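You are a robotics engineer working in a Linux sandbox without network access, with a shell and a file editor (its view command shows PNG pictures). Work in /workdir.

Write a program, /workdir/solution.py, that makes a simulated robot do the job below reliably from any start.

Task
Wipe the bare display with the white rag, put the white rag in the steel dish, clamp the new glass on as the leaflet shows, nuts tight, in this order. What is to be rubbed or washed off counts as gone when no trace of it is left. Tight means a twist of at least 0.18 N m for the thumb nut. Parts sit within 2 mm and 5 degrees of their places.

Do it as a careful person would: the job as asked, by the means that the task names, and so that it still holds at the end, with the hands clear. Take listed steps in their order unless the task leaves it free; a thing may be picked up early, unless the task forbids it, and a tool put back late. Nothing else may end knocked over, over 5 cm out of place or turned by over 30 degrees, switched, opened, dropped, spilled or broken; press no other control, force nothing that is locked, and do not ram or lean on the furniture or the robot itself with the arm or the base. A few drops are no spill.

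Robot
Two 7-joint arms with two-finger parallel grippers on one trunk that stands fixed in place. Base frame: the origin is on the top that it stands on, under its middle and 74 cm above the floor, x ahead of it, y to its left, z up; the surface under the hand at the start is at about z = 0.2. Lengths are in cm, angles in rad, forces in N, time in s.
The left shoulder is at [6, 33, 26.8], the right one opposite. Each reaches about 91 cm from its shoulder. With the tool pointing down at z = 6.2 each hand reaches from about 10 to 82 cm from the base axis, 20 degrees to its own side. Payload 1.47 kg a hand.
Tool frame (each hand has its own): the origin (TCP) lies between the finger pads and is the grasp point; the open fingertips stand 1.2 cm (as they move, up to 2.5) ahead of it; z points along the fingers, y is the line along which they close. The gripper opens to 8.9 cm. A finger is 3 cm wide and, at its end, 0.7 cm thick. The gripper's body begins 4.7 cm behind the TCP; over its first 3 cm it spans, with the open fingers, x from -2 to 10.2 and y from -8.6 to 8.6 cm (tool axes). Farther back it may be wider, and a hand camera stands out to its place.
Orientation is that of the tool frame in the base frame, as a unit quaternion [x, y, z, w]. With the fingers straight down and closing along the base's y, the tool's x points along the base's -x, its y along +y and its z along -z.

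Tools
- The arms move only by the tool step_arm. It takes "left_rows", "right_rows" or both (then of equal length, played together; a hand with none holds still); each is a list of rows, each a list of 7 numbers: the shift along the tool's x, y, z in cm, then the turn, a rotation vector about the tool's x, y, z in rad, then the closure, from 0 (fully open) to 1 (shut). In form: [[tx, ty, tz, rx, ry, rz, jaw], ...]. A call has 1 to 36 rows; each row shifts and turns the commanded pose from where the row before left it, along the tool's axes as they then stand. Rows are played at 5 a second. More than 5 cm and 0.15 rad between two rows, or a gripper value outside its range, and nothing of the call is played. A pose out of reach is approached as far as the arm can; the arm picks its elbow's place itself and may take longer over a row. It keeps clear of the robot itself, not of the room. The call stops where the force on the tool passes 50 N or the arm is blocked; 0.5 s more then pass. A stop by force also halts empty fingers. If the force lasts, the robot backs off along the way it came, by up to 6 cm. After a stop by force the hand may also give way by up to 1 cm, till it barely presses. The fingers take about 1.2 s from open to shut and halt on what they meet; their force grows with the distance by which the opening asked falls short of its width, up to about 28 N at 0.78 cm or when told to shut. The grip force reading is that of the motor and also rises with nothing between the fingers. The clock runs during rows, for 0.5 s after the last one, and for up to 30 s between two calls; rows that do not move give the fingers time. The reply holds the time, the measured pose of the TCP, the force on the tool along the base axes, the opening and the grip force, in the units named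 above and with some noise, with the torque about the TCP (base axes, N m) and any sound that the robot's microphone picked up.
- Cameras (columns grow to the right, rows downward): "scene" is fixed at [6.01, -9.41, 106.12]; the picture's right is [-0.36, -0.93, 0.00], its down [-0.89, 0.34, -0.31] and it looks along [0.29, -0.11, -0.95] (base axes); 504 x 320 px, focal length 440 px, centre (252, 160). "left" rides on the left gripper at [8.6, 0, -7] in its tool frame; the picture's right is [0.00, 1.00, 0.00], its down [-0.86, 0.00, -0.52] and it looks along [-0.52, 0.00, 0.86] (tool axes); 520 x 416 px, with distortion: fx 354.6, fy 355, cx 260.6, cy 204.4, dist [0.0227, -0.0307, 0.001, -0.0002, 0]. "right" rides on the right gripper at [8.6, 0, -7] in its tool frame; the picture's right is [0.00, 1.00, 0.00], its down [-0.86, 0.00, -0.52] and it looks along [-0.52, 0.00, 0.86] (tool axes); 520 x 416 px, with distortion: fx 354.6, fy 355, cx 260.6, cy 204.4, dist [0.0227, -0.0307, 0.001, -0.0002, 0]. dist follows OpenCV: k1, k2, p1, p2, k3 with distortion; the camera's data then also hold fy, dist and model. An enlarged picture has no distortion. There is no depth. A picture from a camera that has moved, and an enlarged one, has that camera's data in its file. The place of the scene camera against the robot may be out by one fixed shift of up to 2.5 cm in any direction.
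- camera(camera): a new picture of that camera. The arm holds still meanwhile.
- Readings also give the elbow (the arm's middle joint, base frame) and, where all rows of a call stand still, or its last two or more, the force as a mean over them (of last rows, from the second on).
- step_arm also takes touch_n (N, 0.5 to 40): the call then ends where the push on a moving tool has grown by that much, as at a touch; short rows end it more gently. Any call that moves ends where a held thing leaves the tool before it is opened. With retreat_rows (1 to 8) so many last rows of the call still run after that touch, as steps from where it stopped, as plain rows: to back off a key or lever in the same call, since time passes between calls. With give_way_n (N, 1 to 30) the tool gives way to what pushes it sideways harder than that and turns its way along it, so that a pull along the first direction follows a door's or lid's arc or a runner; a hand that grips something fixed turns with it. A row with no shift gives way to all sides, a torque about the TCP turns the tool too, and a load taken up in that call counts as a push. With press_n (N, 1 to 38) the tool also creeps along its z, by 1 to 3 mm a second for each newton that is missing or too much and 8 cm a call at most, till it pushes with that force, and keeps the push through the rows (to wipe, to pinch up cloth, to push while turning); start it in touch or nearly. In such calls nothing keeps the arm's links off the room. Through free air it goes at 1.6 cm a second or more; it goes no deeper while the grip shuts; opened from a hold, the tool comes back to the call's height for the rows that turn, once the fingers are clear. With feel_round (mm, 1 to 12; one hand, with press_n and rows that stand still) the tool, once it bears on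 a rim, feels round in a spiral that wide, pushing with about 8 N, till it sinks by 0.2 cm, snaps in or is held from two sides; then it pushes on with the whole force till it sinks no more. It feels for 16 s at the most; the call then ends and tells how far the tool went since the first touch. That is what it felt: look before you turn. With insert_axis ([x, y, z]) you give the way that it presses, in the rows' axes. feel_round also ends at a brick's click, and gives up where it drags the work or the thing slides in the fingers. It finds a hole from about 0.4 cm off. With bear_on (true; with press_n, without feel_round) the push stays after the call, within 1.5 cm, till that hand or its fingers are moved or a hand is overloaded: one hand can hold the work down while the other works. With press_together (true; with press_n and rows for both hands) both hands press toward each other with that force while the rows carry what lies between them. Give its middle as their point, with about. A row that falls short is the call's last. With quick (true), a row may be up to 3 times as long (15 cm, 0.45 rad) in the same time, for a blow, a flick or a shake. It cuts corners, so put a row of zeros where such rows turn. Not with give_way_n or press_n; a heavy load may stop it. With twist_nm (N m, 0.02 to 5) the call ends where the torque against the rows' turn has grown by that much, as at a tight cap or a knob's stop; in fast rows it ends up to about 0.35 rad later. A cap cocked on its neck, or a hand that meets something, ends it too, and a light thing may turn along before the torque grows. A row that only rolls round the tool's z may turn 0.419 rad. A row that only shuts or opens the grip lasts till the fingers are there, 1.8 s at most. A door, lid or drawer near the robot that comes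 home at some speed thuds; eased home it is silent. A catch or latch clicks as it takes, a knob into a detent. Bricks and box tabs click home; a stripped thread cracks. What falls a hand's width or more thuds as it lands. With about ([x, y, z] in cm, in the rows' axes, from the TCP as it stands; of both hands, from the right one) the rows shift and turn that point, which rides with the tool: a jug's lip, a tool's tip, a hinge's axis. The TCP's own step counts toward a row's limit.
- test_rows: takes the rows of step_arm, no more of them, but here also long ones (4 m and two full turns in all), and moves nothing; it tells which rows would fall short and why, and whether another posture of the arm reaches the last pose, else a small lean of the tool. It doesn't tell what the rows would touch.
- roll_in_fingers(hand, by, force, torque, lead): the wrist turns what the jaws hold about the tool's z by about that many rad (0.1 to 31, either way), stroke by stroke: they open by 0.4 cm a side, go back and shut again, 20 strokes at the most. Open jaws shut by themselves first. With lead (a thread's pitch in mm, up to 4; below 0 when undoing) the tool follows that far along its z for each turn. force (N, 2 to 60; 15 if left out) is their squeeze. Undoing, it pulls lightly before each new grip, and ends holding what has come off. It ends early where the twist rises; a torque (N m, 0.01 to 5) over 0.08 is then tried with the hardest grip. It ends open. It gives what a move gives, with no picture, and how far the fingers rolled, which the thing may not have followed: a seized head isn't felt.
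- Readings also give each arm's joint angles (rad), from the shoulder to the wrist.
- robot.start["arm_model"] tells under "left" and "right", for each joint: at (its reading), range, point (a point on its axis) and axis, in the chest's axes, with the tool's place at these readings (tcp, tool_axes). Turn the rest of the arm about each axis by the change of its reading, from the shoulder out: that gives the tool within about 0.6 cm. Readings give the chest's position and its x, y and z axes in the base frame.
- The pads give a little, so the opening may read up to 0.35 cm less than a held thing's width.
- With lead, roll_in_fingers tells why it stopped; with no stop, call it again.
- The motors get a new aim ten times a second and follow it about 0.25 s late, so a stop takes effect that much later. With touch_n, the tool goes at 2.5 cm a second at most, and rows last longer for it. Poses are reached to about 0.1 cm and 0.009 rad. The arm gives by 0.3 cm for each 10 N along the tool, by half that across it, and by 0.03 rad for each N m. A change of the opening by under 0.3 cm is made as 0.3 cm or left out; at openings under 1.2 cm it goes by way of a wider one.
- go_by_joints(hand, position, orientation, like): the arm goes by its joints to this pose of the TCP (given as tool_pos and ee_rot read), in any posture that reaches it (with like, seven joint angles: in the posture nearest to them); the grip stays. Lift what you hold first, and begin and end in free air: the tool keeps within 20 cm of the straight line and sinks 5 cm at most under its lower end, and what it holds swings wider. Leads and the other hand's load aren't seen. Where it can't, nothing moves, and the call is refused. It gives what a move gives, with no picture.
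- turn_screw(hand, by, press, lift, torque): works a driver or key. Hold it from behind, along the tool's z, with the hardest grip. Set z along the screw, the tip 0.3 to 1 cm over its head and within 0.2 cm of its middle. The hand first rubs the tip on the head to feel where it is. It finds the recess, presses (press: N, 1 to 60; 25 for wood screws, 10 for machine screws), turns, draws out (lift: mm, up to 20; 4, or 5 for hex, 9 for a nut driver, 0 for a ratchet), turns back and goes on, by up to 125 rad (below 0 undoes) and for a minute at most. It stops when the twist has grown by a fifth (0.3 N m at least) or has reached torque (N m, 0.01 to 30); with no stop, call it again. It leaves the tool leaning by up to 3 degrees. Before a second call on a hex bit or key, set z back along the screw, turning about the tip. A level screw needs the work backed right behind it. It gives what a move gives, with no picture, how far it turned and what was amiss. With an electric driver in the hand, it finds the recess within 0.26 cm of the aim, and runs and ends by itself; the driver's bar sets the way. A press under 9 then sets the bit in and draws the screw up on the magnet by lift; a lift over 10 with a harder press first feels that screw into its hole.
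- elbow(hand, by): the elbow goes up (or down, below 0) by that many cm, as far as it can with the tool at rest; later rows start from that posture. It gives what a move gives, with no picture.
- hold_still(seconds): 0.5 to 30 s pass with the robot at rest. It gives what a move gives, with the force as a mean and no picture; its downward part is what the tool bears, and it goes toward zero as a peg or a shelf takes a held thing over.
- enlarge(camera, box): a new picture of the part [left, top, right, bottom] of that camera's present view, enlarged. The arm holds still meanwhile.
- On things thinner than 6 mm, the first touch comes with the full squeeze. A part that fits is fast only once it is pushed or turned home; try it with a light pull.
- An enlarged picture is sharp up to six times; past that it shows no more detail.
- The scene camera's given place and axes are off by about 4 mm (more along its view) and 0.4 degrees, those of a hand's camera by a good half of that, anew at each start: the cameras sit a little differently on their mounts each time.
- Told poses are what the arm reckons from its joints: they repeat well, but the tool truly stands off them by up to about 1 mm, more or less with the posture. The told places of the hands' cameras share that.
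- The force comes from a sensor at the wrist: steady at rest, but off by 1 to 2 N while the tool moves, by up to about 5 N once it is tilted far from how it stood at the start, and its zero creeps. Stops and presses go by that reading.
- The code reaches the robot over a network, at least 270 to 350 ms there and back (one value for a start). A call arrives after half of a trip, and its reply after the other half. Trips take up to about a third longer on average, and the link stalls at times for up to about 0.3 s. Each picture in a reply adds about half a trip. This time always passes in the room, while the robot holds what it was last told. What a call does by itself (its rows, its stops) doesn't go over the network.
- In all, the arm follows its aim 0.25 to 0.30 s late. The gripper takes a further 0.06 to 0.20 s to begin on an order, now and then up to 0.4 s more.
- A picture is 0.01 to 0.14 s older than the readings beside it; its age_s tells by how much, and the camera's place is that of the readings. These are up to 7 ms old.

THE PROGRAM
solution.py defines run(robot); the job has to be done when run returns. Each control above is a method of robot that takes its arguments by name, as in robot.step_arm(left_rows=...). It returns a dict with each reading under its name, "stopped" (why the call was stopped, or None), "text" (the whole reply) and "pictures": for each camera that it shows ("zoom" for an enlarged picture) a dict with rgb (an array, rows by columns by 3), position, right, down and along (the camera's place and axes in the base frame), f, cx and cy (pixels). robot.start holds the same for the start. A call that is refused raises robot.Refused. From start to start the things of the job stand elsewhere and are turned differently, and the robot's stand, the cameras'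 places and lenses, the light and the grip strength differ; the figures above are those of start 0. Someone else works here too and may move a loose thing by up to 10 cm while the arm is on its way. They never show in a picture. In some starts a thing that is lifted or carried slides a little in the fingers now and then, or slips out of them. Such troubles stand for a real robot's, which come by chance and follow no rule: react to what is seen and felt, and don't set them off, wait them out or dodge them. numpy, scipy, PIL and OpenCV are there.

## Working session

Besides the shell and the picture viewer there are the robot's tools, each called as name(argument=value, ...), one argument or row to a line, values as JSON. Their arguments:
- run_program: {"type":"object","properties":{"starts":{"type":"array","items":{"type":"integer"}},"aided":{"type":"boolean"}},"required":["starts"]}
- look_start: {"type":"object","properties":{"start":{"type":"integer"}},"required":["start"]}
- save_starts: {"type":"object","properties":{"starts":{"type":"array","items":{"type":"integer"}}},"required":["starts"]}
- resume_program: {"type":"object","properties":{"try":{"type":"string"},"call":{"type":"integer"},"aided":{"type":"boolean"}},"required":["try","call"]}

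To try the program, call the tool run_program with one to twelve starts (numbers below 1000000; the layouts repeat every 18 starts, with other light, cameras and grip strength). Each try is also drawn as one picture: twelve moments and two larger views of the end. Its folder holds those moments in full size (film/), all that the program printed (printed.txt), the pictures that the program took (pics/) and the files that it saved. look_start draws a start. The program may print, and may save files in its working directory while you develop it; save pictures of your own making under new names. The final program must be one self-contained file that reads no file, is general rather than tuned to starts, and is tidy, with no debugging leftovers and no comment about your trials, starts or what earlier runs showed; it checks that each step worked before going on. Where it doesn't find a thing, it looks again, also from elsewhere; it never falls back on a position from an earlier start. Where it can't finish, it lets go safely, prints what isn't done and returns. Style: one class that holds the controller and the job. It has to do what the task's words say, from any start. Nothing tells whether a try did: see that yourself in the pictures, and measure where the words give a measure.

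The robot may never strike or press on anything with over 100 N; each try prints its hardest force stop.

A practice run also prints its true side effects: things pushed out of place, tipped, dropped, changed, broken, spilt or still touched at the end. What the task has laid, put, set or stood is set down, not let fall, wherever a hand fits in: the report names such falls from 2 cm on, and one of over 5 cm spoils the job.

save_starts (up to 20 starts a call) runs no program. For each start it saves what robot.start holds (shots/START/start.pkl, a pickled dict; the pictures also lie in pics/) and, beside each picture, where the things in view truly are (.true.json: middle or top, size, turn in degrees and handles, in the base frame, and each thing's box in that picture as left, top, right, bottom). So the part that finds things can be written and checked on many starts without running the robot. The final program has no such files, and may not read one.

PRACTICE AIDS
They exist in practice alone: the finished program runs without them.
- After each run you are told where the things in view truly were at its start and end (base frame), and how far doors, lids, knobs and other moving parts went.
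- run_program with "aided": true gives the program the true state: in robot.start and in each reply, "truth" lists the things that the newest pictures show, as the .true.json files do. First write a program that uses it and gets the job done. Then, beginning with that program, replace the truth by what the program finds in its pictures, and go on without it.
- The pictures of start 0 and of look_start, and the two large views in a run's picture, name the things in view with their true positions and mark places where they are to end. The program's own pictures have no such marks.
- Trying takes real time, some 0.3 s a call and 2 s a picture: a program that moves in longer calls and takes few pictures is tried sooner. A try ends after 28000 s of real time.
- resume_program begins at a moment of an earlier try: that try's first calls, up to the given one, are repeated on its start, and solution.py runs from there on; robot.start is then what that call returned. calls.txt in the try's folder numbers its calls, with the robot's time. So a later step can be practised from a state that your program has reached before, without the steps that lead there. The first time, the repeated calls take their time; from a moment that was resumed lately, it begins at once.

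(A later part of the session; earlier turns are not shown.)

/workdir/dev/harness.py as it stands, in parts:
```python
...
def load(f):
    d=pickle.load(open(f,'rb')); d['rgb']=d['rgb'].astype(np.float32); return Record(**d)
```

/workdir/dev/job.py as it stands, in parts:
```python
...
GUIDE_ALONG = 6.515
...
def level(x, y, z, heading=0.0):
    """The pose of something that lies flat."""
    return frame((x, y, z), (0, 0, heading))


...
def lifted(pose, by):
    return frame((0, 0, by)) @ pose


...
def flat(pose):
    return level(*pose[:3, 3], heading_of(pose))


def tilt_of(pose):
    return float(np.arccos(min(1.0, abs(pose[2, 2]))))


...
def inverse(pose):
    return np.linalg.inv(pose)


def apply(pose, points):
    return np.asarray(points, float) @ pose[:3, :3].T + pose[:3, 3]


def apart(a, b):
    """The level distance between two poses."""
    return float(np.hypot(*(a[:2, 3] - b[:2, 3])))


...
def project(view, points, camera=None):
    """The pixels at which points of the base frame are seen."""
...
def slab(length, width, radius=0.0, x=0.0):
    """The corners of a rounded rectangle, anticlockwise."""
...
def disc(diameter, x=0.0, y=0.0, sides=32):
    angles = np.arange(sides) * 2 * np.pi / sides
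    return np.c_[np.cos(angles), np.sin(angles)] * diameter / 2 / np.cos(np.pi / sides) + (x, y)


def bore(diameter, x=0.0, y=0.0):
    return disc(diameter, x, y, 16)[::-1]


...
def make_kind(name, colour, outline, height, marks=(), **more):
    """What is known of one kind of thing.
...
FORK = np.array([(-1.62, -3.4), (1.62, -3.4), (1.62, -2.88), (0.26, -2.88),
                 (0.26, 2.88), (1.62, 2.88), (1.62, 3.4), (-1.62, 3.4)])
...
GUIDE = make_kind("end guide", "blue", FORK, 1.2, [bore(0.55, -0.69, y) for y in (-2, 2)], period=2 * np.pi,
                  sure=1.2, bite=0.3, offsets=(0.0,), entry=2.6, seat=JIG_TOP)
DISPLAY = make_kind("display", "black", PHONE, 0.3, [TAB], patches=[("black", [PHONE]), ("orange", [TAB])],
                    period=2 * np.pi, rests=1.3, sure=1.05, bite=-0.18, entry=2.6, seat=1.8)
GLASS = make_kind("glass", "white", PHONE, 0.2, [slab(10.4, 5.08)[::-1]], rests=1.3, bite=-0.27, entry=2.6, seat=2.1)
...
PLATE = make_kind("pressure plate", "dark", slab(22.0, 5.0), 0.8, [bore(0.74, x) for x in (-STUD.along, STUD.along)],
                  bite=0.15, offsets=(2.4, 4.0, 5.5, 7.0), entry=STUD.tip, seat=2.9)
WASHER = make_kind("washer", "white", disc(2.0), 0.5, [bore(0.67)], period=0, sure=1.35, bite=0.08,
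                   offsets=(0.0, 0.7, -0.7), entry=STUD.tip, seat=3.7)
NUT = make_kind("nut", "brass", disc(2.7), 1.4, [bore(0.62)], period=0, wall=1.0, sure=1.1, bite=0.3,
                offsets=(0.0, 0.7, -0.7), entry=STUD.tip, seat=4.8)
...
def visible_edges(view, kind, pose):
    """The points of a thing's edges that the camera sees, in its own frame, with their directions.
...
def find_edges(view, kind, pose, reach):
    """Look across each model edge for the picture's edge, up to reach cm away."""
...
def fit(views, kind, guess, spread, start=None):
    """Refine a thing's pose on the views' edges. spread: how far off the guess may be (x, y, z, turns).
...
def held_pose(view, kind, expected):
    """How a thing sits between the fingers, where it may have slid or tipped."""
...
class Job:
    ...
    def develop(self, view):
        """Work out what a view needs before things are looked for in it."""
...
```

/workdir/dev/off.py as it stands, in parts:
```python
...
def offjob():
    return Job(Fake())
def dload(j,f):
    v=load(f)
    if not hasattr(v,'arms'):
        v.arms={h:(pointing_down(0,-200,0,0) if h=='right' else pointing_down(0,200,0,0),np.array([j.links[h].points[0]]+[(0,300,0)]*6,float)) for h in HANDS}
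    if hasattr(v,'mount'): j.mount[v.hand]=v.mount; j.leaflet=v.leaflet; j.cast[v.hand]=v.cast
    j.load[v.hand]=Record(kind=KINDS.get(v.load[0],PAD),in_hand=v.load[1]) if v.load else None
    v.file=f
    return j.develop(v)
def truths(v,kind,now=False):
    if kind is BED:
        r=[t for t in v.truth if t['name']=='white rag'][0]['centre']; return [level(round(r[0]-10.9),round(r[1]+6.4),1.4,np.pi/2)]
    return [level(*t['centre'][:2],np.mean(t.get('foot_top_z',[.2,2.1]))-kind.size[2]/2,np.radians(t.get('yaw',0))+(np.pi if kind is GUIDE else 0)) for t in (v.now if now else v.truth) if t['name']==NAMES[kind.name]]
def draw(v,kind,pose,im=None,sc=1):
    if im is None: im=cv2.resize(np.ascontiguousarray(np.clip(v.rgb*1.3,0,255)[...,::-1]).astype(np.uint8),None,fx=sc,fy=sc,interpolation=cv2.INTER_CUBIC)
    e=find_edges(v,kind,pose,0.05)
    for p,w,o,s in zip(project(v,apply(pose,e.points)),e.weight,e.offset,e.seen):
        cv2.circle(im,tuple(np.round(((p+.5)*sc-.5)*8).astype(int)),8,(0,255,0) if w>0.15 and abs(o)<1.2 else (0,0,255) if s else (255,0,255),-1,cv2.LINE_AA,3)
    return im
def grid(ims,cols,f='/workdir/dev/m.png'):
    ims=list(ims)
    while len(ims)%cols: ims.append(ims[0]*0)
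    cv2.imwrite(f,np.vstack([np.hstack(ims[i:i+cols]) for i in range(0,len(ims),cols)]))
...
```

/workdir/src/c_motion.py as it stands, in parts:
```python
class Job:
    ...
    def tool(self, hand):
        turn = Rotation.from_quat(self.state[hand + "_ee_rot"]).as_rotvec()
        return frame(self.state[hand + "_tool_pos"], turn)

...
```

resume_program(
  try="022_start115",
  call=184,
)

```text
start 115: the program ran to its end; ended at 444 s after 31 calls; force stops 0; side effects: none; picture: runs/023_start115/film.png
truly, at the start (base frame, cm): white rag middle [38.9, -21.3, 1.5], its own corners [[40.6, -18.7, 2.2], [41.4, -19.4, 1.6], [41.2, -19.4, 1.0], [39.9, -19.1, 0.5]], 31% lying open; bare display middle [29.6, 9.2, 1.5], turned 23.0 degrees; dish top [41.5, -9.8, 0.6], turned -90.0 degrees; end guide middle [23.1, -55.1, 0.8], turned -136.0 degrees; cover glass middle [25.2, 19.3, 1.4], turned 23.0 degrees; silicone pad middle [38.8, -32.7, 0.6], turned -115.0 degrees; pressure plate middle [19.7, -34.1, 0.6], turned -88.0 degrees; nylon washer middle [44.5, -44.9, 0.5], turned 93.0 degrees; nylon washer middle [31.9, -49.5, 0.5], turned -41.0 degrees; thumb nut middle [33.5, 0.4, 0.9], turned 75.0 degrees; thumb nut middle [42.0, 7.1, 0.9], turned 33.0 degrees; steel dish middle [41.5, -9.8, 1.3], turned -90.0 degrees; glass rest middle [27.2, 14.7, 0.8], turned -67.0 degrees; leaflet middle [65.3, -14.0, 13.5], turned -94.0 degrees
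truly, at the end (base frame, cm): white rag middle [41.0, -10.2, 1.3], its own corners [[43.7, -6.4, 1.5], [42.8, -6.8, 3.1], [43.3, -13.7, 1.7], [43.7, -14.0, 1.0]], 56% lying open; bare display middle [28.0, -15.0, 2.0], turned -90.0 degrees; dish top [41.5, -9.8, 0.6], turned -90.0 degrees; cover glass middle [28.0, -15.0, 2.2], turned 90.0 degrees; silicone pad middle [28.1, -15.1, 2.6], turned -90.0 degrees; pressure plate middle [19.7, -34.1, 0.6], turned -88.0 degrees; nylon washer middle [44.5, -44.9, 0.5], turned 93.0 degrees; thumb nut middle [33.5, 0.4, 0.9], turned 75.0 degrees; thumb nut middle [42.0, 7.1, 0.9], turned 33.0 degrees; steel dish middle [41.5, -9.8, 1.3], turned -90.0 degrees; glass rest middle [27.2, 14.7, 0.8], turned -67.0 degrees
', 'folded') 0 -7 room 2.7 [1.33, 0.66, -2.24, 2.85, -2.46, -0.87, 0.03]  every row is in reach
('right', 'folded') 0 -4 room 0.8 [1.53, 0.72, -2.3, 2.89, -2.46, -0.9, 0.16]  right hand would fall short: row 7, 8 (row 7: the arm would meet the robot's body; short by 0.7 cm and 0.0 rad; no clear posture reaches the last pose from here; it does with the tool turned by [-0.017, 0.262, 0.0] rad about the base axes)
('right', 'folded') 0 4 room -0.6 no travel
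('right', 'folded') 0 7 room 0.7 [2.28, 0.74, -2.29, 2.9, -2.44, -0.91, 0.9] {'stopped': None, 'right hand would fall short': "row 7, 8 (row 7: the arm would meet the robot's body; short by 0.6 cm and 0.0 rad; no clear posture reaches the last pose from here; it does with the tool turned by [-0.017, 0.262, 0.0] rad about the base axes)"} right hand would fall short: row 7, 8 (row 7: the arm would meet the robot's body; short by 0.6 cm and 0.0 rad; no clear posture reaches the last pose from here; it does with the tool turned by [-0.017, 0.262, 0.0] rad about the base axes)
('right', 'folded') 0 9.5 room 2.2 [2.4, 0.7, -2.24, 2.86, -2.44, -0.89, 1.07]  every row is in reach
('right', 'folded') 3 -9.5 room 2.2 [2.44, 0.66, -2.26, 2.86, -2.47, -0.87, -2.02]  every row is in reach
('right', 'folded') 3 -7 room 0.7 [2.32, 0.69, -2.31, 2.89, -2.48, -0.88, -2.18]  right hand would fall short: row 7, 8 (row 7: the arm would meet the robot's body; short by 0.7 cm and 0.0 rad; no clear posture reaches the last pose from here; it does with the tool turned by [-0.262, -0.017, 0.0] rad about the base axes)
('right', 'folded') 3 -4 room -0.6 no travel
('right', 'folded') 3 4 room -inf
('right', 'folded') 3 7 room -inf
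('right', 'folded') 3 9.5 room -inf
('left', 'upright') 0 -9.5 room -inf
('left', 'upright') 0 -7 room -inf
('left', 'upright') 0 -4 room -inf
('left', 'upright') 0 4 room -inf
('left', 'upright') 0 7 room -inf
('left', 'upright') 0 9.5 room -inf
('left', 'upright') 3 -9.5 room 2.2 [1.35, 0.54, -0.01, 1.68, 0.01, 0.92, -0.2]  every row is in reach
('left', 'upright') 3 -7 room 0.7 [1.35, 0.63, -0.0, 1.54, 0.0, 0.98, -0.19]  left hand would fall short: row 7, 8 (row 7: the arm would meet the robot's body; short by 0.6 cm and 0.0 rad; no clear posture reaches the last pose from here; it does with the tool turned by [-0.175, -0.192, 0.0] rad about the base axes)
('left', 'upright') 3 -4 room -0.6 no travel
('left', 'upright') 3 4 room -inf
('left', 'upright') 3 7 room -inf
('left', 'upright') 3 9.5 room -inf
```

```bash
cd /workdir && for r in runs/022_*; do echo $r; sed -n '/place_on_jig plate/,/place_on_jig washer/p' $r/log.txt | grep "take\|hold\|FELT\|sits" | cut -c15-170 | head -6; done
```

```text
runs/022_start108
   take ('right', 'folded') (16.80 -51.61 2.61 -167.0° t0.0) open 6.4 merit 2.99
   hold 47 (0.02 0.00 -0.15 -0.2° t0.7) 0.97/0.56 at (19.32 -51.24 7.34 13.3° t0.6) TRUE [19.2, -51.3] [7.2, 8.4] y13.0 t1
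   hold 48 (-0.10 -0.11 0.03 -0.0° t0.1) 0.97/0.56 at (28.17 -25.13 6.23 90.1° t0.2) TRUE [28.1, -25.1] [6.2, 7.1] y90.0 t0
   sits 49 True (0.08 0.02 -0.01 0.1° t0.3) 0.74/0.91 TRUE [28.0, -25.0] [2.9, 3.7] y90.0 t0
runs/022_start109
   take ('right', 'folded') (20.38 -40.18 2.61 82.6° t0.0) open 6.4 merit 2.59
   hold 47 (0.02 0.00 -0.09 0.0° t0.5) 0.91/0.58 at (19.83 -42.85 7.38 82.8° t0.6) TRUE [19.9, -42.7] [7.2, 8.4] y-97.0 t3
   hold 48 (-0.01 0.05 0.01 -0.2° t0.4) 0.93/0.58 at (27.92 -20.11 6.20 90.0° t0.4) TRUE [27.9, -19.9] [6.1, 7.2] y-90.0 t3
   sits 49 True (-0.05 0.04 -0.02 -0.1° t0.2) 0.88/0.91 TRUE [28.0, -19.9] [2.9, 3.7] y-90.0 t0
runs/022_start111
   take ('right', 'folded') (21.73 -43.02 2.61 90.0° t0.0) open 6.4 merit 2.89
   hold 48 (-0.08 0.10 -0.07 -0.1° t0.4) 0.97/0.56 at (21.54 -45.11 7.36 89.9° t0.0) TRUE [21.6, -45.0] [7.4, 8.2] y-90.0 t0
   hold 49 (-0.05 -0.01 -0.00 0.0° t0.0) 0.94/0.56 at (28.00 -20.02 6.21 89.8° t0.2) TRUE [28.0, -20.0] [6.2, 7.1] y-90.0 t0
   sits 50 True (-0.06 0.03 -0.02 0.1° t0.4) 0.88/0.92 TRUE [28.0, -19.9] [2.9, 3.7] y-90.0 t0
runs/022_start112
   take ('right', 'folded') (22.37 -56.09 2.61 9.4° t0.0) open 6.4 merit 2.97
   hold 42 (-0.05 0.03 -0.01 0.2° t0.1) 0.87/0.54 at (20.03 -56.32 7.42 9.8° t0.1) TRUE [20.1, -56.4] [7.4, 8.2] y10.0 t0
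   hold 43 (0.05 0.05 0.00 0.1° t0.5) 0.90/0.54 at (27.84 -24.94 6.16 90.3° t0.4) TRUE [27.9, -24.9] [6.2, 7.0] y90.0 t0
   sits 44 True (-0.06 0.05 -0.03 0.1° t0.2) 0.84/0.91 TRUE [28.0, -24.9] [2.9, 3.7] y90.0 t0
runs/022_start115
   take ('right', 'folded') (19.49 -28.46 2.61 92.1° t0.0) open 5.7 merit -3.53
   take ('right', 'folded') (19.48 -27.12 2.51 92.4° t0.0) open 5.7 merit -7.85
   take ('right', 'folded') (19.46 -27.13 2.51 92.5° t0.0) open 5.7 merit -7.77
   take ('right', 'folded') (19.45 -27.12 2.51 92.5° t0.0) open 5.7 merit -7.72
   take ('right', 'folded') (19.46 -27.12 2.51 92.5° t0.0) open 5.7 merit -7.75
   take ('right', 'folded') (19.45 -27.11 2.51 92.5° t0.0) open 5.7 merit -7.73
runs/022_start117
   take ('right', 'upright') (28.89 -56.62 2.61 87.8° t0.0) open 6.4 merit 2.85
   hold 48 (-0.07 -0.11 -0.14 -0.1° t0.1) 0.95/0.57 at (28.92 -58.97 7.29 87.9° t0.3) TRUE [28.8, -59.0] [7.3, 8.2] y88.0 t0
   hold 49 (-0.05 0.02 0.02 0.0° t0.2) 0.96/0.57 at (28.09 -25.00 6.22 90.0° t0.4) TRUE [28.0, -25.0] [6.2, 7.1] y90.0 t0
   sits 50 True (-0.07 0.00 -0.03 0.1° t0.2) 0.85/0.92 TRUE [28.0, -25.0] [2.9, 3.7] y90.0 t0
runs/022_start118
   take ('right', 'folded') (22.44 -50.84 2.61 102.8° t0.0) open 6.4 merit 2.85
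   hold 48 (-0.00 -0.04 -0.06 0.0° t0.0) 0.95/0.58 at (22.59 -53.13 7.37 102.6° t0.3) TRUE [22.6, -53.2] [7.4, 8.2] y103.0 t0
   hold 49 (-0.03 0.03 -0.03 -0.0° t0.2) 0.93/0.58 at (28.04 -19.95 6.20 90.0° t0.3) TRUE [28.0, -20.0] [6.2, 7.1] y90.0 t0
   sits 50 True (-0.08 0.03 -0.03 -0.3° t0.2) 0.85/0.92 TRUE [28.0, -20.0] [2.9, 3.7] y90.0 t0
runs/022_start119
   take ('right', 'folded') (21.04 -60.04 2.61 -48.1° t0.0) open 6.4 merit 2.90
   hold 48 (0.02 0.06 -0.14 -0.2° t0.8) 0.94/0.61 at (19.56 -58.49 7.32 132.8° t0.8) TRUE [19.5, -58.3] [7.1, 8.3] y133.0 t1
   hold 49 (-0.01 -0.07 -0.06 0.0° t0.3) 0.99/0.61 at (28.06 -20.14 6.19 89.9° t0.4) TRUE [28.0, -20.0] [6.2, 7.1] y90.0 t1
   sits 50 True (0.09 -0.03 -0.02 -0.1° t0.1) 0.84/0.91 TRUE [28.0, -20.0] [2.9, 3.7] y90.0 t0
runs/022_start121
   take ('right', 'folded') (17.82 -45.68 2.61 79.7° t0.0) open 6.4 merit 2.88
   hold 49 (0.05 0.07 -0.09 0.2° t0.1) 0.96/0.58 at (17.09 -47.99 7.37 79.9° t0.4) TRUE [17.2, -48.1] [7.3, 8.2] y-100.0 t1
   hold 50 (-0.08 -0.05 0.03 -0.0° t0.2) 0.96/0.58 at (22.90 -19.96 6.20 90.2° t0.1) TRUE [23.0, -20.0] [6.2, 7.0] y-90.0 t0
   sits 51 True (-0.06 0.02 -0.00 -0.3° t0.2) 0.81/0.91 TRUE [23.0, -19.9] [2.9, 3.7] y-90.0 t0
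runs/022_start122
   take ('right', 'folded') (18.12 -44.91 2.61 93.3° t0.0) open 6.4 merit 2.27
   hold 51 (0.03 -0.13 -0.07 -0.2° t0.1) 0.96/0.57 at (18.31 -47.68 7.39 92.8° t0.3) TRUE [18.2, -47.7] [7.4, 8.2] y-87.0 t0
   hold 52 (0.01 -0.02 0.05 0.0° t0.0) 1.00/0.57 at (23.11 -14.97 6.24 90.2° t0.1) TRUE [23.0, -15.0] [6.2, 7.1] y-90.0 t0
   sits 53 True (-0.06 0.00 0.02 -0.3° t0.1) 0.90/0.90 TRUE [23.0, -15.0] [2.9, 3.7] y-90.0 t0
runs/022_start124
   take ('right', 'folded') (19.73 -40.04 2.61 94.5° t0.0) open 6.4 merit 2.71
   hold 47 (-0.03 0.06 -0.15 0.1° t0.4) 0.93/0.57 at (19.85 -42.67 7.35 94.4° t0.2) TRUE [19.9, -42.7] [7.3, 8.2] y-85.0 t0
   hold 48 (-0.05 0.02 -0.03 -0.1° t0.4) 0.94/0.57 at (27.82 -15.00 6.21 89.8° t0.3) TRUE [27.9, -15.0] [6.2, 7.1] y-90.0 t0
   sits 49 True (-0.11 -0.00 0.01 -0.0° t0.5) 0.86/0.91 TRUE [28.0, -15.0] [2.9, 3.7] y-90.0 t0
runs/022_start125
   take ('right', 'folded') (16.78 -60.49 2.61 165.2° t0.0) open 6.4 merit 2.97
   hold 46 (0.01 -0.06 -0.05 -0.1° t0.5) 0.91/0.54 at (19.51 -61.10 7.35 165.6° t0.3) TRUE [19.4, -61.3] [7.2, 8.4] y165.0 t1
   hold 47 (-0.03 -0.02 -0.06 0.0° t0.5) 0.96/0.54 at (27.99 -24.93 6.19 90.4° t0.5) TRUE [28.0, -24.9] [6.0, 7.2] y90.0 t1
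    FELT {'the right tool went since the first touch': [0.02, 0.01, -0.66]}
   sits 48 True (-0.05 0.00 -0.01 0.4° t0.4) 0.81/0.90 TRUE [28.0, -24.9] [2.9, 3.7] y90.0 t0
```

```bash
cd /workdir && for k in guide display glass pad plate washer nut; do echo "== $k"; for r in runs/022_*; do awk -v k=$k '/== /{on=($0 ~ "place_on_jig " k)} on&&/lower to.*part/{printf "%s ", $NF} on&&/FELT/{sub(/.*\[/,"");sub(/\].*/,"");gsub(/ /,"");printf "F[%s] ", $0} END{printf "| "}' $r/log.txt; done; echo; done; grep -h "LOST\|REFUSED\|posture off" runs/022_*/log.txt | cut -c1-220 | head -20;  grep -h "STOPPED" runs/022_*/log.txt | cut -c18-130 | sort | uniq -c
```

```text
== guide
1.48 | 1.43 | 1.43 | 2.25 F[-0.03,0.12,-0.79] | 1.38 | 2.11 F[-0.09,-0.01,0.0] | 1.36 | 2.11 F[-0.02,-0.08,-0.04] | 1.65 | 2.15 F[-0.06,-0.07,-0.17] | 1.38 | 1.46 | 
== display
1.80 | 1.77 | 1.84 | 2.64 F[0.03,0.0,-0.68] | 1.79 | 1.84 | 1.80 | 2.56 F[0.09,0.07,-0.73] | 2.62 F[0.02,0.09,-0.17] | 1.81 | 1.81 | 1.83 | 
== glass
2.30 | 2.34 | 2.36 F[-0.1,0.03,-0.06] | 2.34 | 2.31 | 2.69 F[-0.35,-0.13,-0.32] | 2.27 | 2.28 | 2.30 | 2.31 | 2.54 F[0.01,-0.07,-0.19] | 2.33 | 
== pad
2.08 | 2.03 | 2.06 | 2.35 | 2.10 | 2.08 | 2.06 | 2.02 | 2.09 | 2.36 2.23 | 2.06 | 2.14 | 
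== plate
2.92 | 2.96 | 2.90 | 2.96 | | 2.91 | 2.87 | 2.85 | 2.95 | 2.94 | 2.85 | 5.77 F[0.02,0.01,-0.66] | 
== washer
3.69 3.75 | 3.79 3.73 | 5.71 F[0.06,-0.16,-0.17] 3.76 | 3.74 3.80 | | 3.70 5.84 F[-0.04,0.06,-2.03] | 3.77 3.74 | 3.76 3.73 | 3.76 3.75 | 3.72 3.78 | 3.69 3.72 | 3.65 3.76 | 
== nut
5.64 F[-0.02,-0.28,-0.78] 5.78 F[-0.1,-0.16,-1.06] | 4.82 5.74 F[0.0,0.0,-0.09] | 5.73 F[0.02,-0.11,-0.15] 5.72 F[-0.02,0.01,-0.13] | 4.88 4.85 | | 4.78 4.78 | 4.83 4.86 | 5.69 F[0.01,0.32,-0.38] 4.84 | 5.85 F[0.0,-0.08,-1.05] 4.88 | 5.87 F[-0.07,-0.01,-1.08] 5.74 F[-0.01,0.17,-0.57] | 4.84 4.79 | 4.82 4.82 | 
      2  STOPPED step_arm stopped in row 3 (left hand): it sank and bears again, or is held from two sides; the commanded
     18  STOPPED step_arm stopped in row 3 (right hand): it sank and bears again, or is held from two sides; the commande
```

```bash
cd /workdir && for r in runs/022_*; do echo $r $(grep "  jig" $r/log.txt | head -1| cut -c15-100); sed -n '/place_on_jig pad/,/place_on_jig plate/p' $r/log.txt | grep "hold\|sits" | cut -c15-170 | tail -2; done; sed -n '/place_on_jig guide/,/place_on_jig pad/p' runs/022_start117/log.txt | cut -c15-170 | tail -22
```

```text
runs/022_start108 jig (28.08 -25.00 0.00 90.0° t0.0) [-0.12 0.08 0.15] [-0.07 -0.04 -0.12]
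   hold 44 (-0.08 0.01 0.00 0.3° t0.9) 0.97/1.00 at (28.00 -25.08 3.07 90.4° t1.2) TRUE [27.9, -25.2] [3.2, 4.0] y90.0 t0
   sits 45 True (0.00 0.00 -0.07 -0.2° t0.5) 0.96/1.00 TRUE [28.0, -25.1] [2.3, 3.0] y90.0 t0
runs/022_start109 jig (27.97 -20.12 0.00 89.9° t0.0) [ 0.02 -0.09 -0.21] [ 0. -0.22 -0.01]
   hold 44 (0.05 0.11 -0.02 0.5° t1.1) 0.88/1.00 at (27.83 -20.08 3.11 90.4° t1.1) TRUE [27.9, -20.1] [3.3, 4.0] y-90.0 t0
   sits 45 True (0.01 -0.12 -0.12 -0.3° t0.6) 0.93/1.00 TRUE [28.1, -20.1] [2.3, 3.0] y-90.0 t0
runs/022_start111 jig (27.99 -20.01 0.00 89.7° t0.0) [0. 0.03 0.25] [0.1 0.14 0.11]
   hold 45 (-0.08 0.02 -0.00 -0.1° t1.2) 0.87/1.00 at (27.92 -20.06 3.10 89.5° t1.1) TRUE [27.9, -19.9] [3.3, 4.0] y-90.0 t0
   sits 46 True (-0.00 -0.11 -0.10 0.2° t0.6) 0.94/1.00 TRUE [28.1, -19.9] [2.2, 3.0] y-90.0 t0
runs/022_start112 jig (27.91 -24.96 0.00 90.2° t0.0) [-0.08 0.03 0.52] [ 0.07 -0.06 0.09]
   hold 39 (-0.04 0.15 -0.01 -0.3° t0.7) 0.96/0.87 at (27.75 -25.03 3.14 89.9° t0.9) TRUE [27.9, -25.0] [3.2, 4.0] y90.0 t0
   sits 40 True (0.03 0.00 0.07 -0.2° t1.8) 0.96/1.00 TRUE [28.0, -24.9] [2.2, 3.2] y90.0 t1
runs/022_start115 jig (28.08 -15.00 0.00 90.1° t0.0) [ 0.08 0.06 -0.22] [-0.12 -0.14 -0.17]
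   hold 44 (-0.05 -0.01 0.05 -0.1° t1.2) 0.83/1.00 at (28.07 -15.00 3.13 90.0° t1.4) TRUE [28.0, -15.1] [3.3, 4.0] y-90.0 t0
   sits 45 True (0.05 -0.09 -0.09 -0.4° t0.5) 0.91/1.00 TRUE [28.1, -15.1] [2.3, 3.0] y-90.0 t0
runs/022_start117 jig (28.09 -24.96 0.00 89.9° t0.0) [ 0.03 -0.05 0.05] [-0.13 0.15 -0.21]
   hold 45 (-0.08 -0.02 -0.15 0.2° t0.8) 0.83/1.00 at (28.09 -25.07 2.92 90.1° t0.7) TRUE [28.0, -25.0] [3.1, 3.8] y-90.0 t0
   sits 46 True (0.02 -0.11 -0.11 -0.0° t0.7) 0.91/1.00 TRUE [28.1, -24.9] [2.2, 3.0] y-90.0 t0
runs/022_start118 jig (28.03 -19.92 0.00 89.8° t0.0) [ 0.11 -0.19 -0.29] [0.09 0.05 0.04]
   hold 45 (0.02 -0.01 0.00 -0.0° t1.0) 0.97/1.00 at (27.99 -19.91 3.10 89.6° t1.0) TRUE [27.9, -20.1] [3.3, 4.0] y-90.0 t0
   sits 46 True (-0.02 -0.07 -0.13 -0.4° t0.6) 0.91/1.00 TRUE [28.1, -20.1] [2.3, 3.0] y-90.0 t0
runs/022_start119 jig (28.01 -20.13 0.00 90.0° t0.0) [-0.03 0.18 -0.45] [-0.13 -0.07 -0.12]
   hold 45 (-0.01 -0.08 -0.02 -0.4° t1.0) 0.89/1.00 at (28.08 -20.14 3.16 89.7° t0.9) TRUE [28.1, -20.0] [3.3, 4.1] y90.0 t0
   sits 46 True (0.04 -0.08 -0.07 -0.1° t0.2) 0.98/1.00 TRUE [28.1, -20.0] [2.3, 3.0] y90.0 t0
runs/022_start121 jig (22.90 -19.91 0.00 90.0° t0.0) [-0.05 -0.12 -0.25] [0.04 0.12 0.01]
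   hold 46 (0.05 0.02 0.01 -0.5° t0.9) 0.89/1.00 at (22.87 -19.87 3.12 89.7° t0.9) TRUE [23.0, -19.9] [3.2, 4.0] y90.0 t0
   sits 47 True (-0.04 0.01 -0.06 -0.1° t1.0) 0.94/1.00 TRUE [23.0, -19.9] [2.2, 3.0] y90.0 t0
runs/022_start122 jig (23.12 -15.01 0.00 90.0° t0.0) [-0.25 -0.07 0.03] [ 0.13 -0.26 0.12]
   hold 48 (-0.09 -0.05 -0.18 0.2° t2.5) 0.86/1.00 at (23.19 -15.14 2.94 90.2° t2.5) TRUE [23.1, -15.2] [2.8, 4.0] y-90.0 t2
   sits 49 True (-0.00 -0.06 -0.04 -0.2° t0.2) 1.00/1.00 TRUE [23.1, -15.0] [2.2, 3.0] y-90.0 t0
runs/022_start124 jig (27.88 -14.97 0.00 89.9° t0.0) [-0.28 0.05 -0.01] [ 0.03 0.15 -0.01]
   hold 44 (-0.00 0.04 0.04 -0.0° t0.9) 0.82/1.00 at (27.82 -14.95 3.14 89.9° t0.7) TRUE [27.9, -14.8] [3.3, 4.0] y-90.0 t0
   sits 45 True (0.01 -0.05 -0.05 -0.3° t0.9) 0.96/1.00 TRUE [28.0, -14.9] [2.3, 3.0] y-90.0 t0
runs/022_start125 jig (27.96 -24.94 0.00 90.2° t0.0) [-0.56 0.1 0.46] [0.12 0.26 0.18]
   hold 43 (0.00 0.03 0.04 -0.4° t0.8) 0.88/1.00 at (28.00 -24.87 3.16 90.1° t1.0) TRUE [28.0, -25.1] [3.3, 4.0] y-90.0 t0
   sits 44 True (-0.07 -0.02 -0.07 0.2° t0.7) 0.95/1.00 TRUE [28.0, -25.2] [2.2, 3.0] y-90.0 t0
   lower to 3.07 touch 4.35 part 2.11
    FELT {'the right tool went since the first touch': [-0.09, -0.01, 0.0]}
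   sits 34 True (0.01 0.02 -0.01 0.5° t0.6) 0.95/1.00 TRUE [27.9, -31.6] [1.4, 2.6] y-89.0 t0
 == place_on_jig display
   spot 35 display 1.0 True (23.59 -3.21 1.25 10.2° t0.1) 0.23+0.96/1.00  TRUE [23.6, -3.2] [1.3, 1.6] y10.0 t0
   take ('right', 'upright') (23.66 -3.12 3.26 10.2° t0.0) open 7.1 merit 4.09
   grip 5.68 21.7 (23.58 -3.19 3.36 10.4° t0.2) [-0.4, 0.3, 0.3]
   hold 36 (-0.08 0.01 -0.09 -0.2° t0.4) 0.97/1.00 at (23.50 -3.23 7.85 10.3° t0.2) TRUE [23.5, -3.2] [7.8, 8.1] y10.0 t0
   hold 37 (-0.04 0.10 0.03 0.1° t0.2) 0.97/1.00 at (28.19 -24.92 3.10 -89.7° t0.4) TRUE [28.1, -25.0] [3.0, 3.4] y-90.0 t0
   lower to 3.35 touch 3.86 part 1.84
   sits 38 True (-0.05 -0.00 0.02 -0.3° t0.3) 0.79/1.00 TRUE [28.0, -25.0] [1.8, 2.1] y-90.0 t0
 == place_on_jig glass
   spot 39 glass 1.0 True (21.68 7.63 1.26 10.2° t0.2) 0.87+0.98/1.00 0.38+0.29/1.00  TRUE [21.6, 7.6] [1.3, 1.5] y10.0 t0
   take ('right', 'upright') (21.79 7.76 3.17 10.5° t0.0) open 7.1 merit -14.47
   grip 5.72 21.3 (21.71 7.62 3.15 10.0° t0.2) [-0.6, 0.7, 0.5]
   hold 40 (-0.04 0.06 -0.05 0.2° t0.3) 0.92/1.00 at (21.67 7.62 7.92 10.2° t0.1) TRUE [21.6, 7.5] [7.9, 8.1] y10.0 t0
   hold 41 (-0.05 0.08 0.03 -0.7° t1.2) 0.53/1.00 at (28.00 -24.99 3.12 89.1° t1.1) TRUE [28.2, -25.0] [3.0, 3.3] y90.0 t2
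   lower to 3.49 touch 4.57 part 2.69
    STOPPED step_arm stopped in row 3 (right hand): it sank and bears again, or is held from two sides; the commanded pose is now the measured one
    FELT {'the right tool went since the first touch': [-0.35, -0.13, -0.32]}
   sits 42 True (-0.14 0.03 -0.07 0.1° t0.1) 1.00/1.00 TRUE [28.0, -25.1] [2.1, 2.3] y90.0 t0
 == place_on_jig pad
```

```bash
cd /workdir/dev && cat > j1.py <<'E'
from off import *
j=offjob()
# measure the jig's base and fixed guide from the calibration views
def mk(L,W,r): return make_kind("base","grey",slab(L,W,r),1.2)
res=[]
for r in sorted(glob.glob('/workdir/runs/022_*'))[:6]:
    F=sorted(glob.glob(r+'/v*_measure_jig.pkl')); later=load(sorted(glob.glob(r+'/v*guide_check_hold.pkl'))[-1])
    for f in F:
        v=dload(j,f)
        if v.hand!=later.hand: continue
        j.mount[v.hand]=later.mount; v=j.develop(v); jig=later.jig
        for name,k,pose in (('base',mk(23,11,0.6),lifted(jig,0.2)),('fix',make_kind('g','black',FORK,1.2),jig@level(GUIDE_ALONG,0,1.4,np.pi))):
            e=find_edges(v,k,pose,0.15); pts,nor,cr=visible_edges(v,k,pose)
            s=((project(v,apply(pose,pts+0.01*nor))-project(v,apply(pose,pts)))*e.across).sum(1)/0.01
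            for p,n,c,o,w,sc in zip(pts,nor,cr,e.offset,e.weight,s):
                if w>0.3 and abs(sc)>10 and np.abs(n[:2]).max()>0.99: res.append((name,round(n[0]),round(n[1]),round(float(p[:2]@n[:2]),2),round(p[2],1),bool(c),o/sc))
import collections
D=collections.defaultdict(list)
for r in res: D[r[:6]].append(r[6])
for k in sorted(D): print(k,len(D[k]),np.percentile(D[k],[25,50,75]).round(3))
v=dload(j,sorted(glob.glob('/workdir/runs/022_start125/v*pad_check_hold.pkl'))[-1]); v2=dload(j,sorted(glob.glob('/workdir/runs/022_start119/v*pad_check_hold.pkl'))[-1]); v3=dload(j,sorted(glob.glob('/workdir/runs/022_start119/v*nut_check_hold.pkl'))[-1]);v4=dload(j,sorted(glob.glob('/workdir/runs/022_start119/v*guide_check_hold.pkl'))[-1])
grid([draw(x,make_kind('g','black',FORK,1.2),x.jig@level(GUIDE_ALONG,0,1.4,np.pi),draw(x,mk(23,11,.6),lifted(x.jig,.2))) for x in (v,v2,v3,v4)],2)
E
python3 j1.py
```

```text
('base', -1, 0, 11.5, np.float64(0.0), False) 126 [-0.04 -0.03 -0.01]
('base', -1, 0, 11.5, np.float64(1.2), False) 24 [0.07 0.09 0.09]
('base', -1, 0, 11.5, np.float64(1.2), True) 150 [-0.02 -0.    0.01]
('base', 0, -1, 5.5, np.float64(1.2), False) 1237 [0.   0.01 0.03]
('base', 0, 1, 5.5, np.float64(1.2), False) 1237 [0.01 0.01 0.03]
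('base', 1, 0, 11.5, np.float64(0.0), False) 74 [-0.04  0.03  0.05]
('base', 1, 0, 11.5, np.float64(1.2), False) 24 [0.08 0.09 0.1 ]
('base', 1, 0, 11.5, np.float64(1.2), True) 150 [-0.01  0.01  0.02]
('fix', -1, 0, 1.62, np.float64(0.0), False) 119 [-0.04 -0.02  0.  ]
('fix', -1, 0, 1.62, np.float64(1.2), False) 99 [0.02 0.05 0.07]
('fix', -1, 0, 1.62, np.float64(1.2), True) 92 [-0.02 -0.    0.01]
('fix', 0, -1, -2.88, np.float64(0.0), False) 91 [-0.05 -0.04 -0.03]
('fix', 0, -1, -2.88, np.float64(1.2), True) 24 [0.04 0.1  0.13]
('fix', 0, -1, 3.4, np.float64(1.2), False) 216 [-0.02 -0.01  0.  ]
('fix', 0, 1, -2.88, np.float64(0.0), False) 90 [-0.05 -0.04 -0.02]
('fix', 0, 1, -2.88, np.float64(1.2), True) 28 [0.03 0.05 0.1 ]
('fix', 0, 1, 3.4, np.float64(1.2), False) 216 [-0.01 -0.    0.01]
('fix', 1, 0, 0.26, np.float64(0.0), False) 90 [-0.14 -0.1  -0.09]
('fix', 1, 0, 0.26, np.float64(1.2), False) 180 [-0.01 -0.    0.01]
('fix', 1, 0, 0.26, np.float64(1.2), True) 90 [-0.06 -0.04 -0.02]
('fix', 1, 0, 1.62, np.float64(0.0), False) 24 [-0.1  -0.08 -0.07]
('fix', 1, 0, 1.62, np.float64(1.2), False) 48 [-0.03 -0.01  0.  ]
('fix', 1, 0, 1.62, np.float64(1.2), True) 24 [-0.09 -0.06 -0.  ]
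```

View /workdir/dev/m.png

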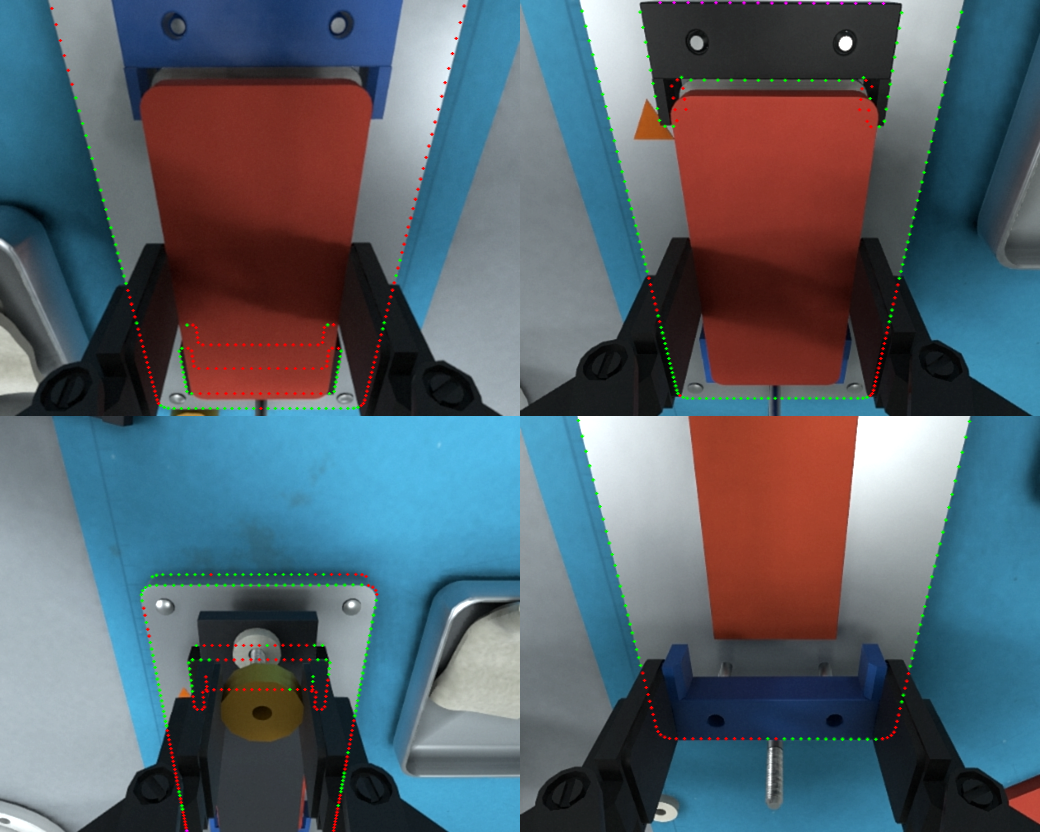

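```bash
cd /workdir/dev && cat > j2.py <<'E'
from off import *
j=offjob()
V=[dload(j,sorted(glob.glob(r+'/v*pad_check_hold.pkl'))[-1]) for r in sorted(glob.glob('/workdir/runs/022_*')) if '122' not in r]
def err(v,kind,k0):
    s=held_pose(v,kind,v.tool@v.load[1]); T=min(truths(v,k0,True),key=lambda t:apart(t,s.pose))
    r=[t for t in v.truth if t['name']=='bare display'][-1]
    jt=level(round(v.jig[0,3]),round(v.jig[1,3]),0,np.pi/2)
    d=(jt@inverse(v.jig)@s.pose)[:3,3]-T[:3,3]
    return np.r_[flat(v.tool)[:3,:3].T@d,np.degrees(tilt_of(s.pose)),s.support]
for L,W,H in((12.2,5.5,.75),(12.2,5.45,.75),(12.2,5.4,.75),(12.2,5.35,.75),(12.2,5.4,.7),(12.2,5.4,.8)):
    k=make_kind("pad","red",slab(L,W,.6),H)
    E=np.array([err(v,k,k) for v in V]); print(L,W,H,E.mean(0),E.std(0))
print([v.opening for v in V])
for name,k in (('guide',GUIDE),('display',DISPLAY),('glass',GLASS),('plate',PLATE),('washer',WASHER),('nut',NUT)):
    V=[]
    for r in sorted(glob.glob('/workdir/runs/022_*')):
        for f in sorted(glob.glob(r+f'/v*{name}_check_hold.pkl')):
            v=load(f)
            if apart(v.tool,v.jig)<12 and abs((inverse(v.jig)@v.tool)[1,3])<.6: V.append(dload(j,f))
    E=np.array([err(v,k,k) for v in V]); print(name,len(V),E.mean(0),E.std(0))
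E
python3 j2.py
```

```text
12.2 5.5 0.75 [-0.11  0.01 -0.14  0.98  0.89] [0.05 0.03 0.03 0.2  0.05]
12.2 5.45 0.75 [-0.09  0.01 -0.1   0.62  0.98] [0.05 0.03 0.03 0.18 0.02]
12.2 5.4 0.75 [-0.06  0.02 -0.04  0.3   0.99] [0.05 0.03 0.03 0.16 0.01]
12.2 5.35 0.75 [-0.03  0.02  0.02  0.27  0.98] [0.05 0.03 0.03 0.13 0.02]
12.2 5.4 0.7 [-0.05  0.02 -0.01  0.32  0.99] [0.05 0.03 0.03 0.17 0.01]
12.2 5.4 0.8 [-0.07  0.02 -0.06  0.28  0.98] [0.05 0.03 0.03 0.15 0.01]
[5.36, 5.37, 5.36, 5.4, 5.35, 5.37, 5.39, 5.35, 5.37, 5.36, 5.36]
guide 12 [-0.08  0.01 -0.    0.61  0.92] [0.04 0.03 0.04 0.66 0.05]
display 12 [-0.06  0.01 -0.    0.42  0.94] [0.06 0.03 0.03 0.16 0.03]
glass 12 [-0.02  0.03  0.03  0.4   0.94] [0.02 0.08 0.02 0.42 0.12]
plate 11 [-0.03 -0.01 -0.03  0.3   0.95] [0.04 0.03 0.02 0.12 0.03]
washer 22 [-0.02  0.01  0.03  0.47  0.86] [0.07 0.04 0.05 0.23 0.08]
nut 22 [-0.1  -0.   -0.01  1.46  0.94] [0.06 0.05 0.04 0.35 0.09]
```

```bash
cd /workdir/dev && cat > j3.py <<'E'
from off import *
j=offjob()
def err(v,kind,k0):
    s=held_pose(v,kind,v.tool@v.load[1]); T=min(truths(v,k0,True),key=lambda t:apart(t,s.pose))
    jt=level(round(v.jig[0,3]),round(v.jig[1,3]),0,np.pi/2)
    d=(jt@inverse(v.jig)@s.pose)[:3,3]-T[:3,3]
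    return np.r_[flat(v.tool)[:3,:3].T@d,np.degrees(tilt_of(s.pose)),s.support]
V=[]
for r in sorted(glob.glob('/workdir/runs/022_*')):
    for f in sorted(glob.glob(r+f'/v*nut_check_hold.pkl')):
        v=load(f)
        if apart(v.tool,v.jig)<12 and abs((inverse(v.jig)@v.tool)[1,3])<.6: V.append(dload(j,f))
for D,wall,b in((2.7,1.0,.62),(2.7,.8,.62),(2.7,.6,.62),(2.7,1.2,.62),(2.7,1.0,.7),(2.65,1.0,.62),(2.75,1.0,.62)):
    k=make_kind("nut","brass",disc(D),1.4,[bore(b)],period=0,wall=wall)
    E=np.array([err(v,k,NUT) for v in V]); print(D,wall,b,E.mean(0),E.std(0))
ims=[]
for v in V[:24:4]:
    p=held_pose(v,NUT,v.tool@v.load[1]).pose; c=(project(v,apply(p,(0,0,1)))*3).astype(int)
    ims.append(draw(v,NUT,p,sc=3)[c[1]-170:c[1]+170,c[0]-170:c[0]+170])
grid(ims,3)
E
python3 j3.py
```

```text
2.7 1.0 0.62 [-0.1  -0.   -0.01  1.46  0.94] [0.06 0.05 0.04 0.35 0.09]
2.7 0.8 0.62 [-0.04 -0.    0.05  1.24  0.76] [0.07 0.05 0.04 0.5  0.05]
2.7 0.6 0.62 [-0.05 -0.    0.02  1.45  0.73] [0.08 0.05 0.04 0.59 0.04]
2.7 1.2 0.62 [-0.1  -0.    0.01  1.69  0.77] [0.06 0.05 0.05 0.64 0.05]
2.7 1.0 0.7 [-0.08  0.   -0.01  0.64  0.93] [0.05 0.06 0.03 0.44 0.09]
2.65 1.0 0.62 [-0.05 -0.    0.04  1.95  0.94] [0.06 0.06 0.04 0.44 0.08]
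2.75 1.0 0.62 [-0.15 -0.   -0.07  1.07  0.93] [0.05 0.05 0.05 0.74 0.1 ]
```

View /workdir/dev/m.png

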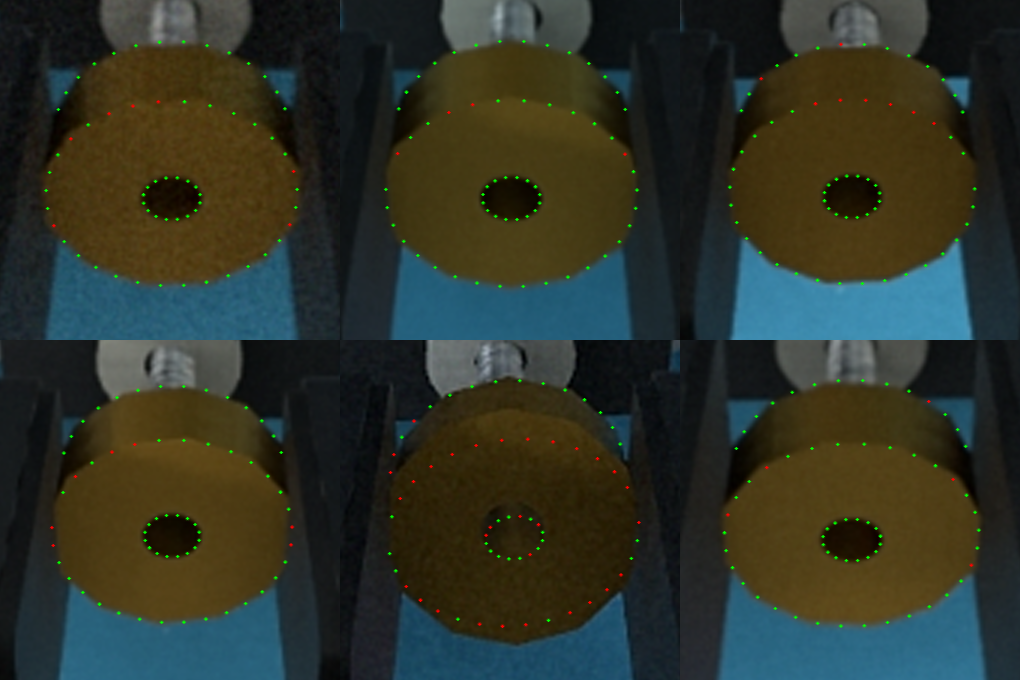

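```bash
cd /workdir/dev && cat > j4.py <<'E'
from off import *
j=offjob()
V=[]
for r in sorted(glob.glob('/workdir/runs/022_*')):
    for f in sorted(glob.glob(r+f'/v*nut_check_hold.pkl')):
        v=load(f)
        if apart(v.tool,v.jig)<12 and abs((inverse(v.jig)@v.tool)[1,3])<.6: V.append(dload(j,f))
print(V[16].file,[t for t in V[16].now if t['name']=='thumb nut'])
def err(v,kind,k0,lev):
    s=held_pose(v,kind,v.tool@v.load[1]); T=min(truths(v,k0,True),key=lambda t:apart(t,s.pose))
    if lev: s=fit([v],kind,flat(s.pose),(0.3,0.15,0.15,0.002,0.002,0.02))
    jt=level(round(v.jig[0,3]),round(v.jig[1,3]),0,np.pi/2)
    d=(jt@inverse(v.jig)@s.pose)[:3,3]-T[:3,3]
    return np.r_[flat(v.tool)[:3,:3].T@d,np.degrees(tilt_of(s.pose)),s.support]
W=V[:16]+V[17:]
for D,wall,b,lev in((2.7,1.0,.62,1),(2.7,1.0,.68,0),(2.7,1.0,.68,1),(2.67,1.0,.68,0),(2.67,1.0,.68,1),(2.65,1.0,.7,0)):
    k=make_kind("nut","brass",disc(D),1.4,[bore(b)],period=0,wall=wall)
    E=np.array([err(v,k,NUT,lev) for v in W]); print(D,wall,b,lev,E.mean(0),E.std(0))
E
python3 j4.py; sed -n '/place_on_jig nut/,/turn_nut/p' ../runs/022_start122/log.txt | cut -c15-170 | head -30
```

```text
/workdir/runs/022_start122/v064_nut_check_hold.pkl [{'name': 'thumb nut', 'centre': [23.0, -24.6, 6.9], 'size': [2.8, 2.8, 1.4], 'yaw': -119.0, 'tilt': 16, 'foot_top_z': [5.7, 8.1]}, {'name': 'thumb nut', 'centre': [44.6, 6.3, 0.9], 'size': [2.8, 2.8, 1.4], 'yaw': -127.0, 'tilt': 0, 'foot_top_z': [0.2, 1.6]}]
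2.7 1.0 0.62 1 [-0.07  0.    0.01  0.    0.96] [0.04 0.06 0.04 0.   0.05]
2.7 1.0 0.68 0 [-0.1   0.   -0.02  0.7   0.96] [0.04 0.06 0.04 0.22 0.06]
2.7 1.0 0.68 1 [-0.08  0.   -0.    0.    0.96] [0.04 0.06 0.04 0.   0.05]
2.67 1.0 0.68 0 [-0.07  0.    0.02  0.96  0.96] [0.04 0.06 0.04 0.41 0.05]
2.67 1.0 0.68 1 [-0.03  0.    0.05  0.    0.96] [0.03 0.06 0.04 0.   0.05]
2.65 1.0 0.7 0 [-0.05  0.    0.05  1.19  0.88] [0.05 0.06 0.04 0.59 0.08]
 == place_on_jig nut
   spot 62 nut 1.0 True (14.74 -15.53 0.28 -0.0° t0.1) 0.98+0.44/1.00 0.07+0.12/1.00  TRUE [14.8, -15.5] [-0.3, 2.1] y-29.0 t16
   take ('right', 'folded') (15.12 -15.36 2.98 -180.0° t0.0) open 4.1 merit 4.04
   grip 2.68 13.6 (14.72 -15.57 2.96 180.0° t0.0) [-0.8, -0.4, -0.5]
   hold 63 (-0.15 0.00 0.01 -0.0° t2.3) 0.65/1.00 at (14.86 -15.53 7.01 180.0° t2.3) TRUE [14.8, -15.5] [6.6, 8.9] y-29.0 t16
   hold 64 (0.10 -0.06 -0.00 0.0° t2.0) 0.62/1.00 at (23.13 -24.55 6.19 90.0° t1.9) TRUE [23.0, -24.6] [5.7, 8.1] y-119.0 t16
   lower to 7.07 touch 8.63 part 5.87
    STOPPED step_arm stopped in row 3 (right hand): it sank and bears again, or is held from two sides; the commanded pose is now the measured one
    FELT {'the right tool went since the first touch': [-0.07, -0.01, -1.08]}
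   sits 65 True (0.01 -0.02 0.11 -0.0° t0.5) 1.00/1.00 TRUE [23.0, -24.6] [4.8, 6.2] y-113.0 t0
 == place_on_jig nut
   spot 66 nut 1.0 True (44.76 6.30 0.27 -0.0° t0.2) 0.97+0.98/1.00 0.04+0.17/1.00  TRUE [44.6, 6.3] [0.2, 1.6] y-127.0 t0
   take ('right', 'folded') (44.60 6.35 2.98 150.0° t0.0) open 4.1 merit 4.20
   grip 2.76 14.5 (44.73 6.30 2.97 150.1° t0.0) [-0.7, -0.1, -1.0]
   hold 67 (-0.08 -0.09 0.00 0.0° t1.5) 1.00/0.25 at (44.94 6.27 6.96 150.0° t1.6) TRUE [44.7, 6.3] [7.0, 8.4] y-127.0 t0
   hold 68 (0.08 -0.06 0.05 0.0° t1.4) 0.98/1.00 at (23.21 -5.34 6.25 90.0° t1.5) TRUE [23.1, -5.2] [6.2, 7.6] y173.0 t0
   lower to 7.02 touch 8.47 part 5.74
    STOPPED step_arm stopped in row 3 (right hand): it sank and bears again, or is held from two sides; the commanded pose is now the measured one
    FELT {'the right tool went since the first touch': [-0.01, 0.17, -0.57]}
   sits 69 True (0.01 -0.02 0.09 -0.0° t0.4) 0.98/1.00 TRUE [23.0, -5.4] [4.8, 6.2] y159.0 t0
 == turn_nut nut
```

```bash
cd /workdir/dev && cat > w4.py <<'E'
from off import *
ims=[]
for r in sorted(glob.glob('/workdir/runs/022_*')):
    F=[np.load(f) for f in sorted(glob.glob(r+'/face*.npy'))][:5]
    F+=[F[-1]*0]*(5-len(F))
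    ims+=[cv2.copyMakeBorder(np.clip(f*4,0,255).astype(np.uint8),1,1,1,1,cv2.BORDER_CONSTANT,value=255) for f in F]
grid(ims,5)
E
python3 w4.py
```

```text
(no output)
```

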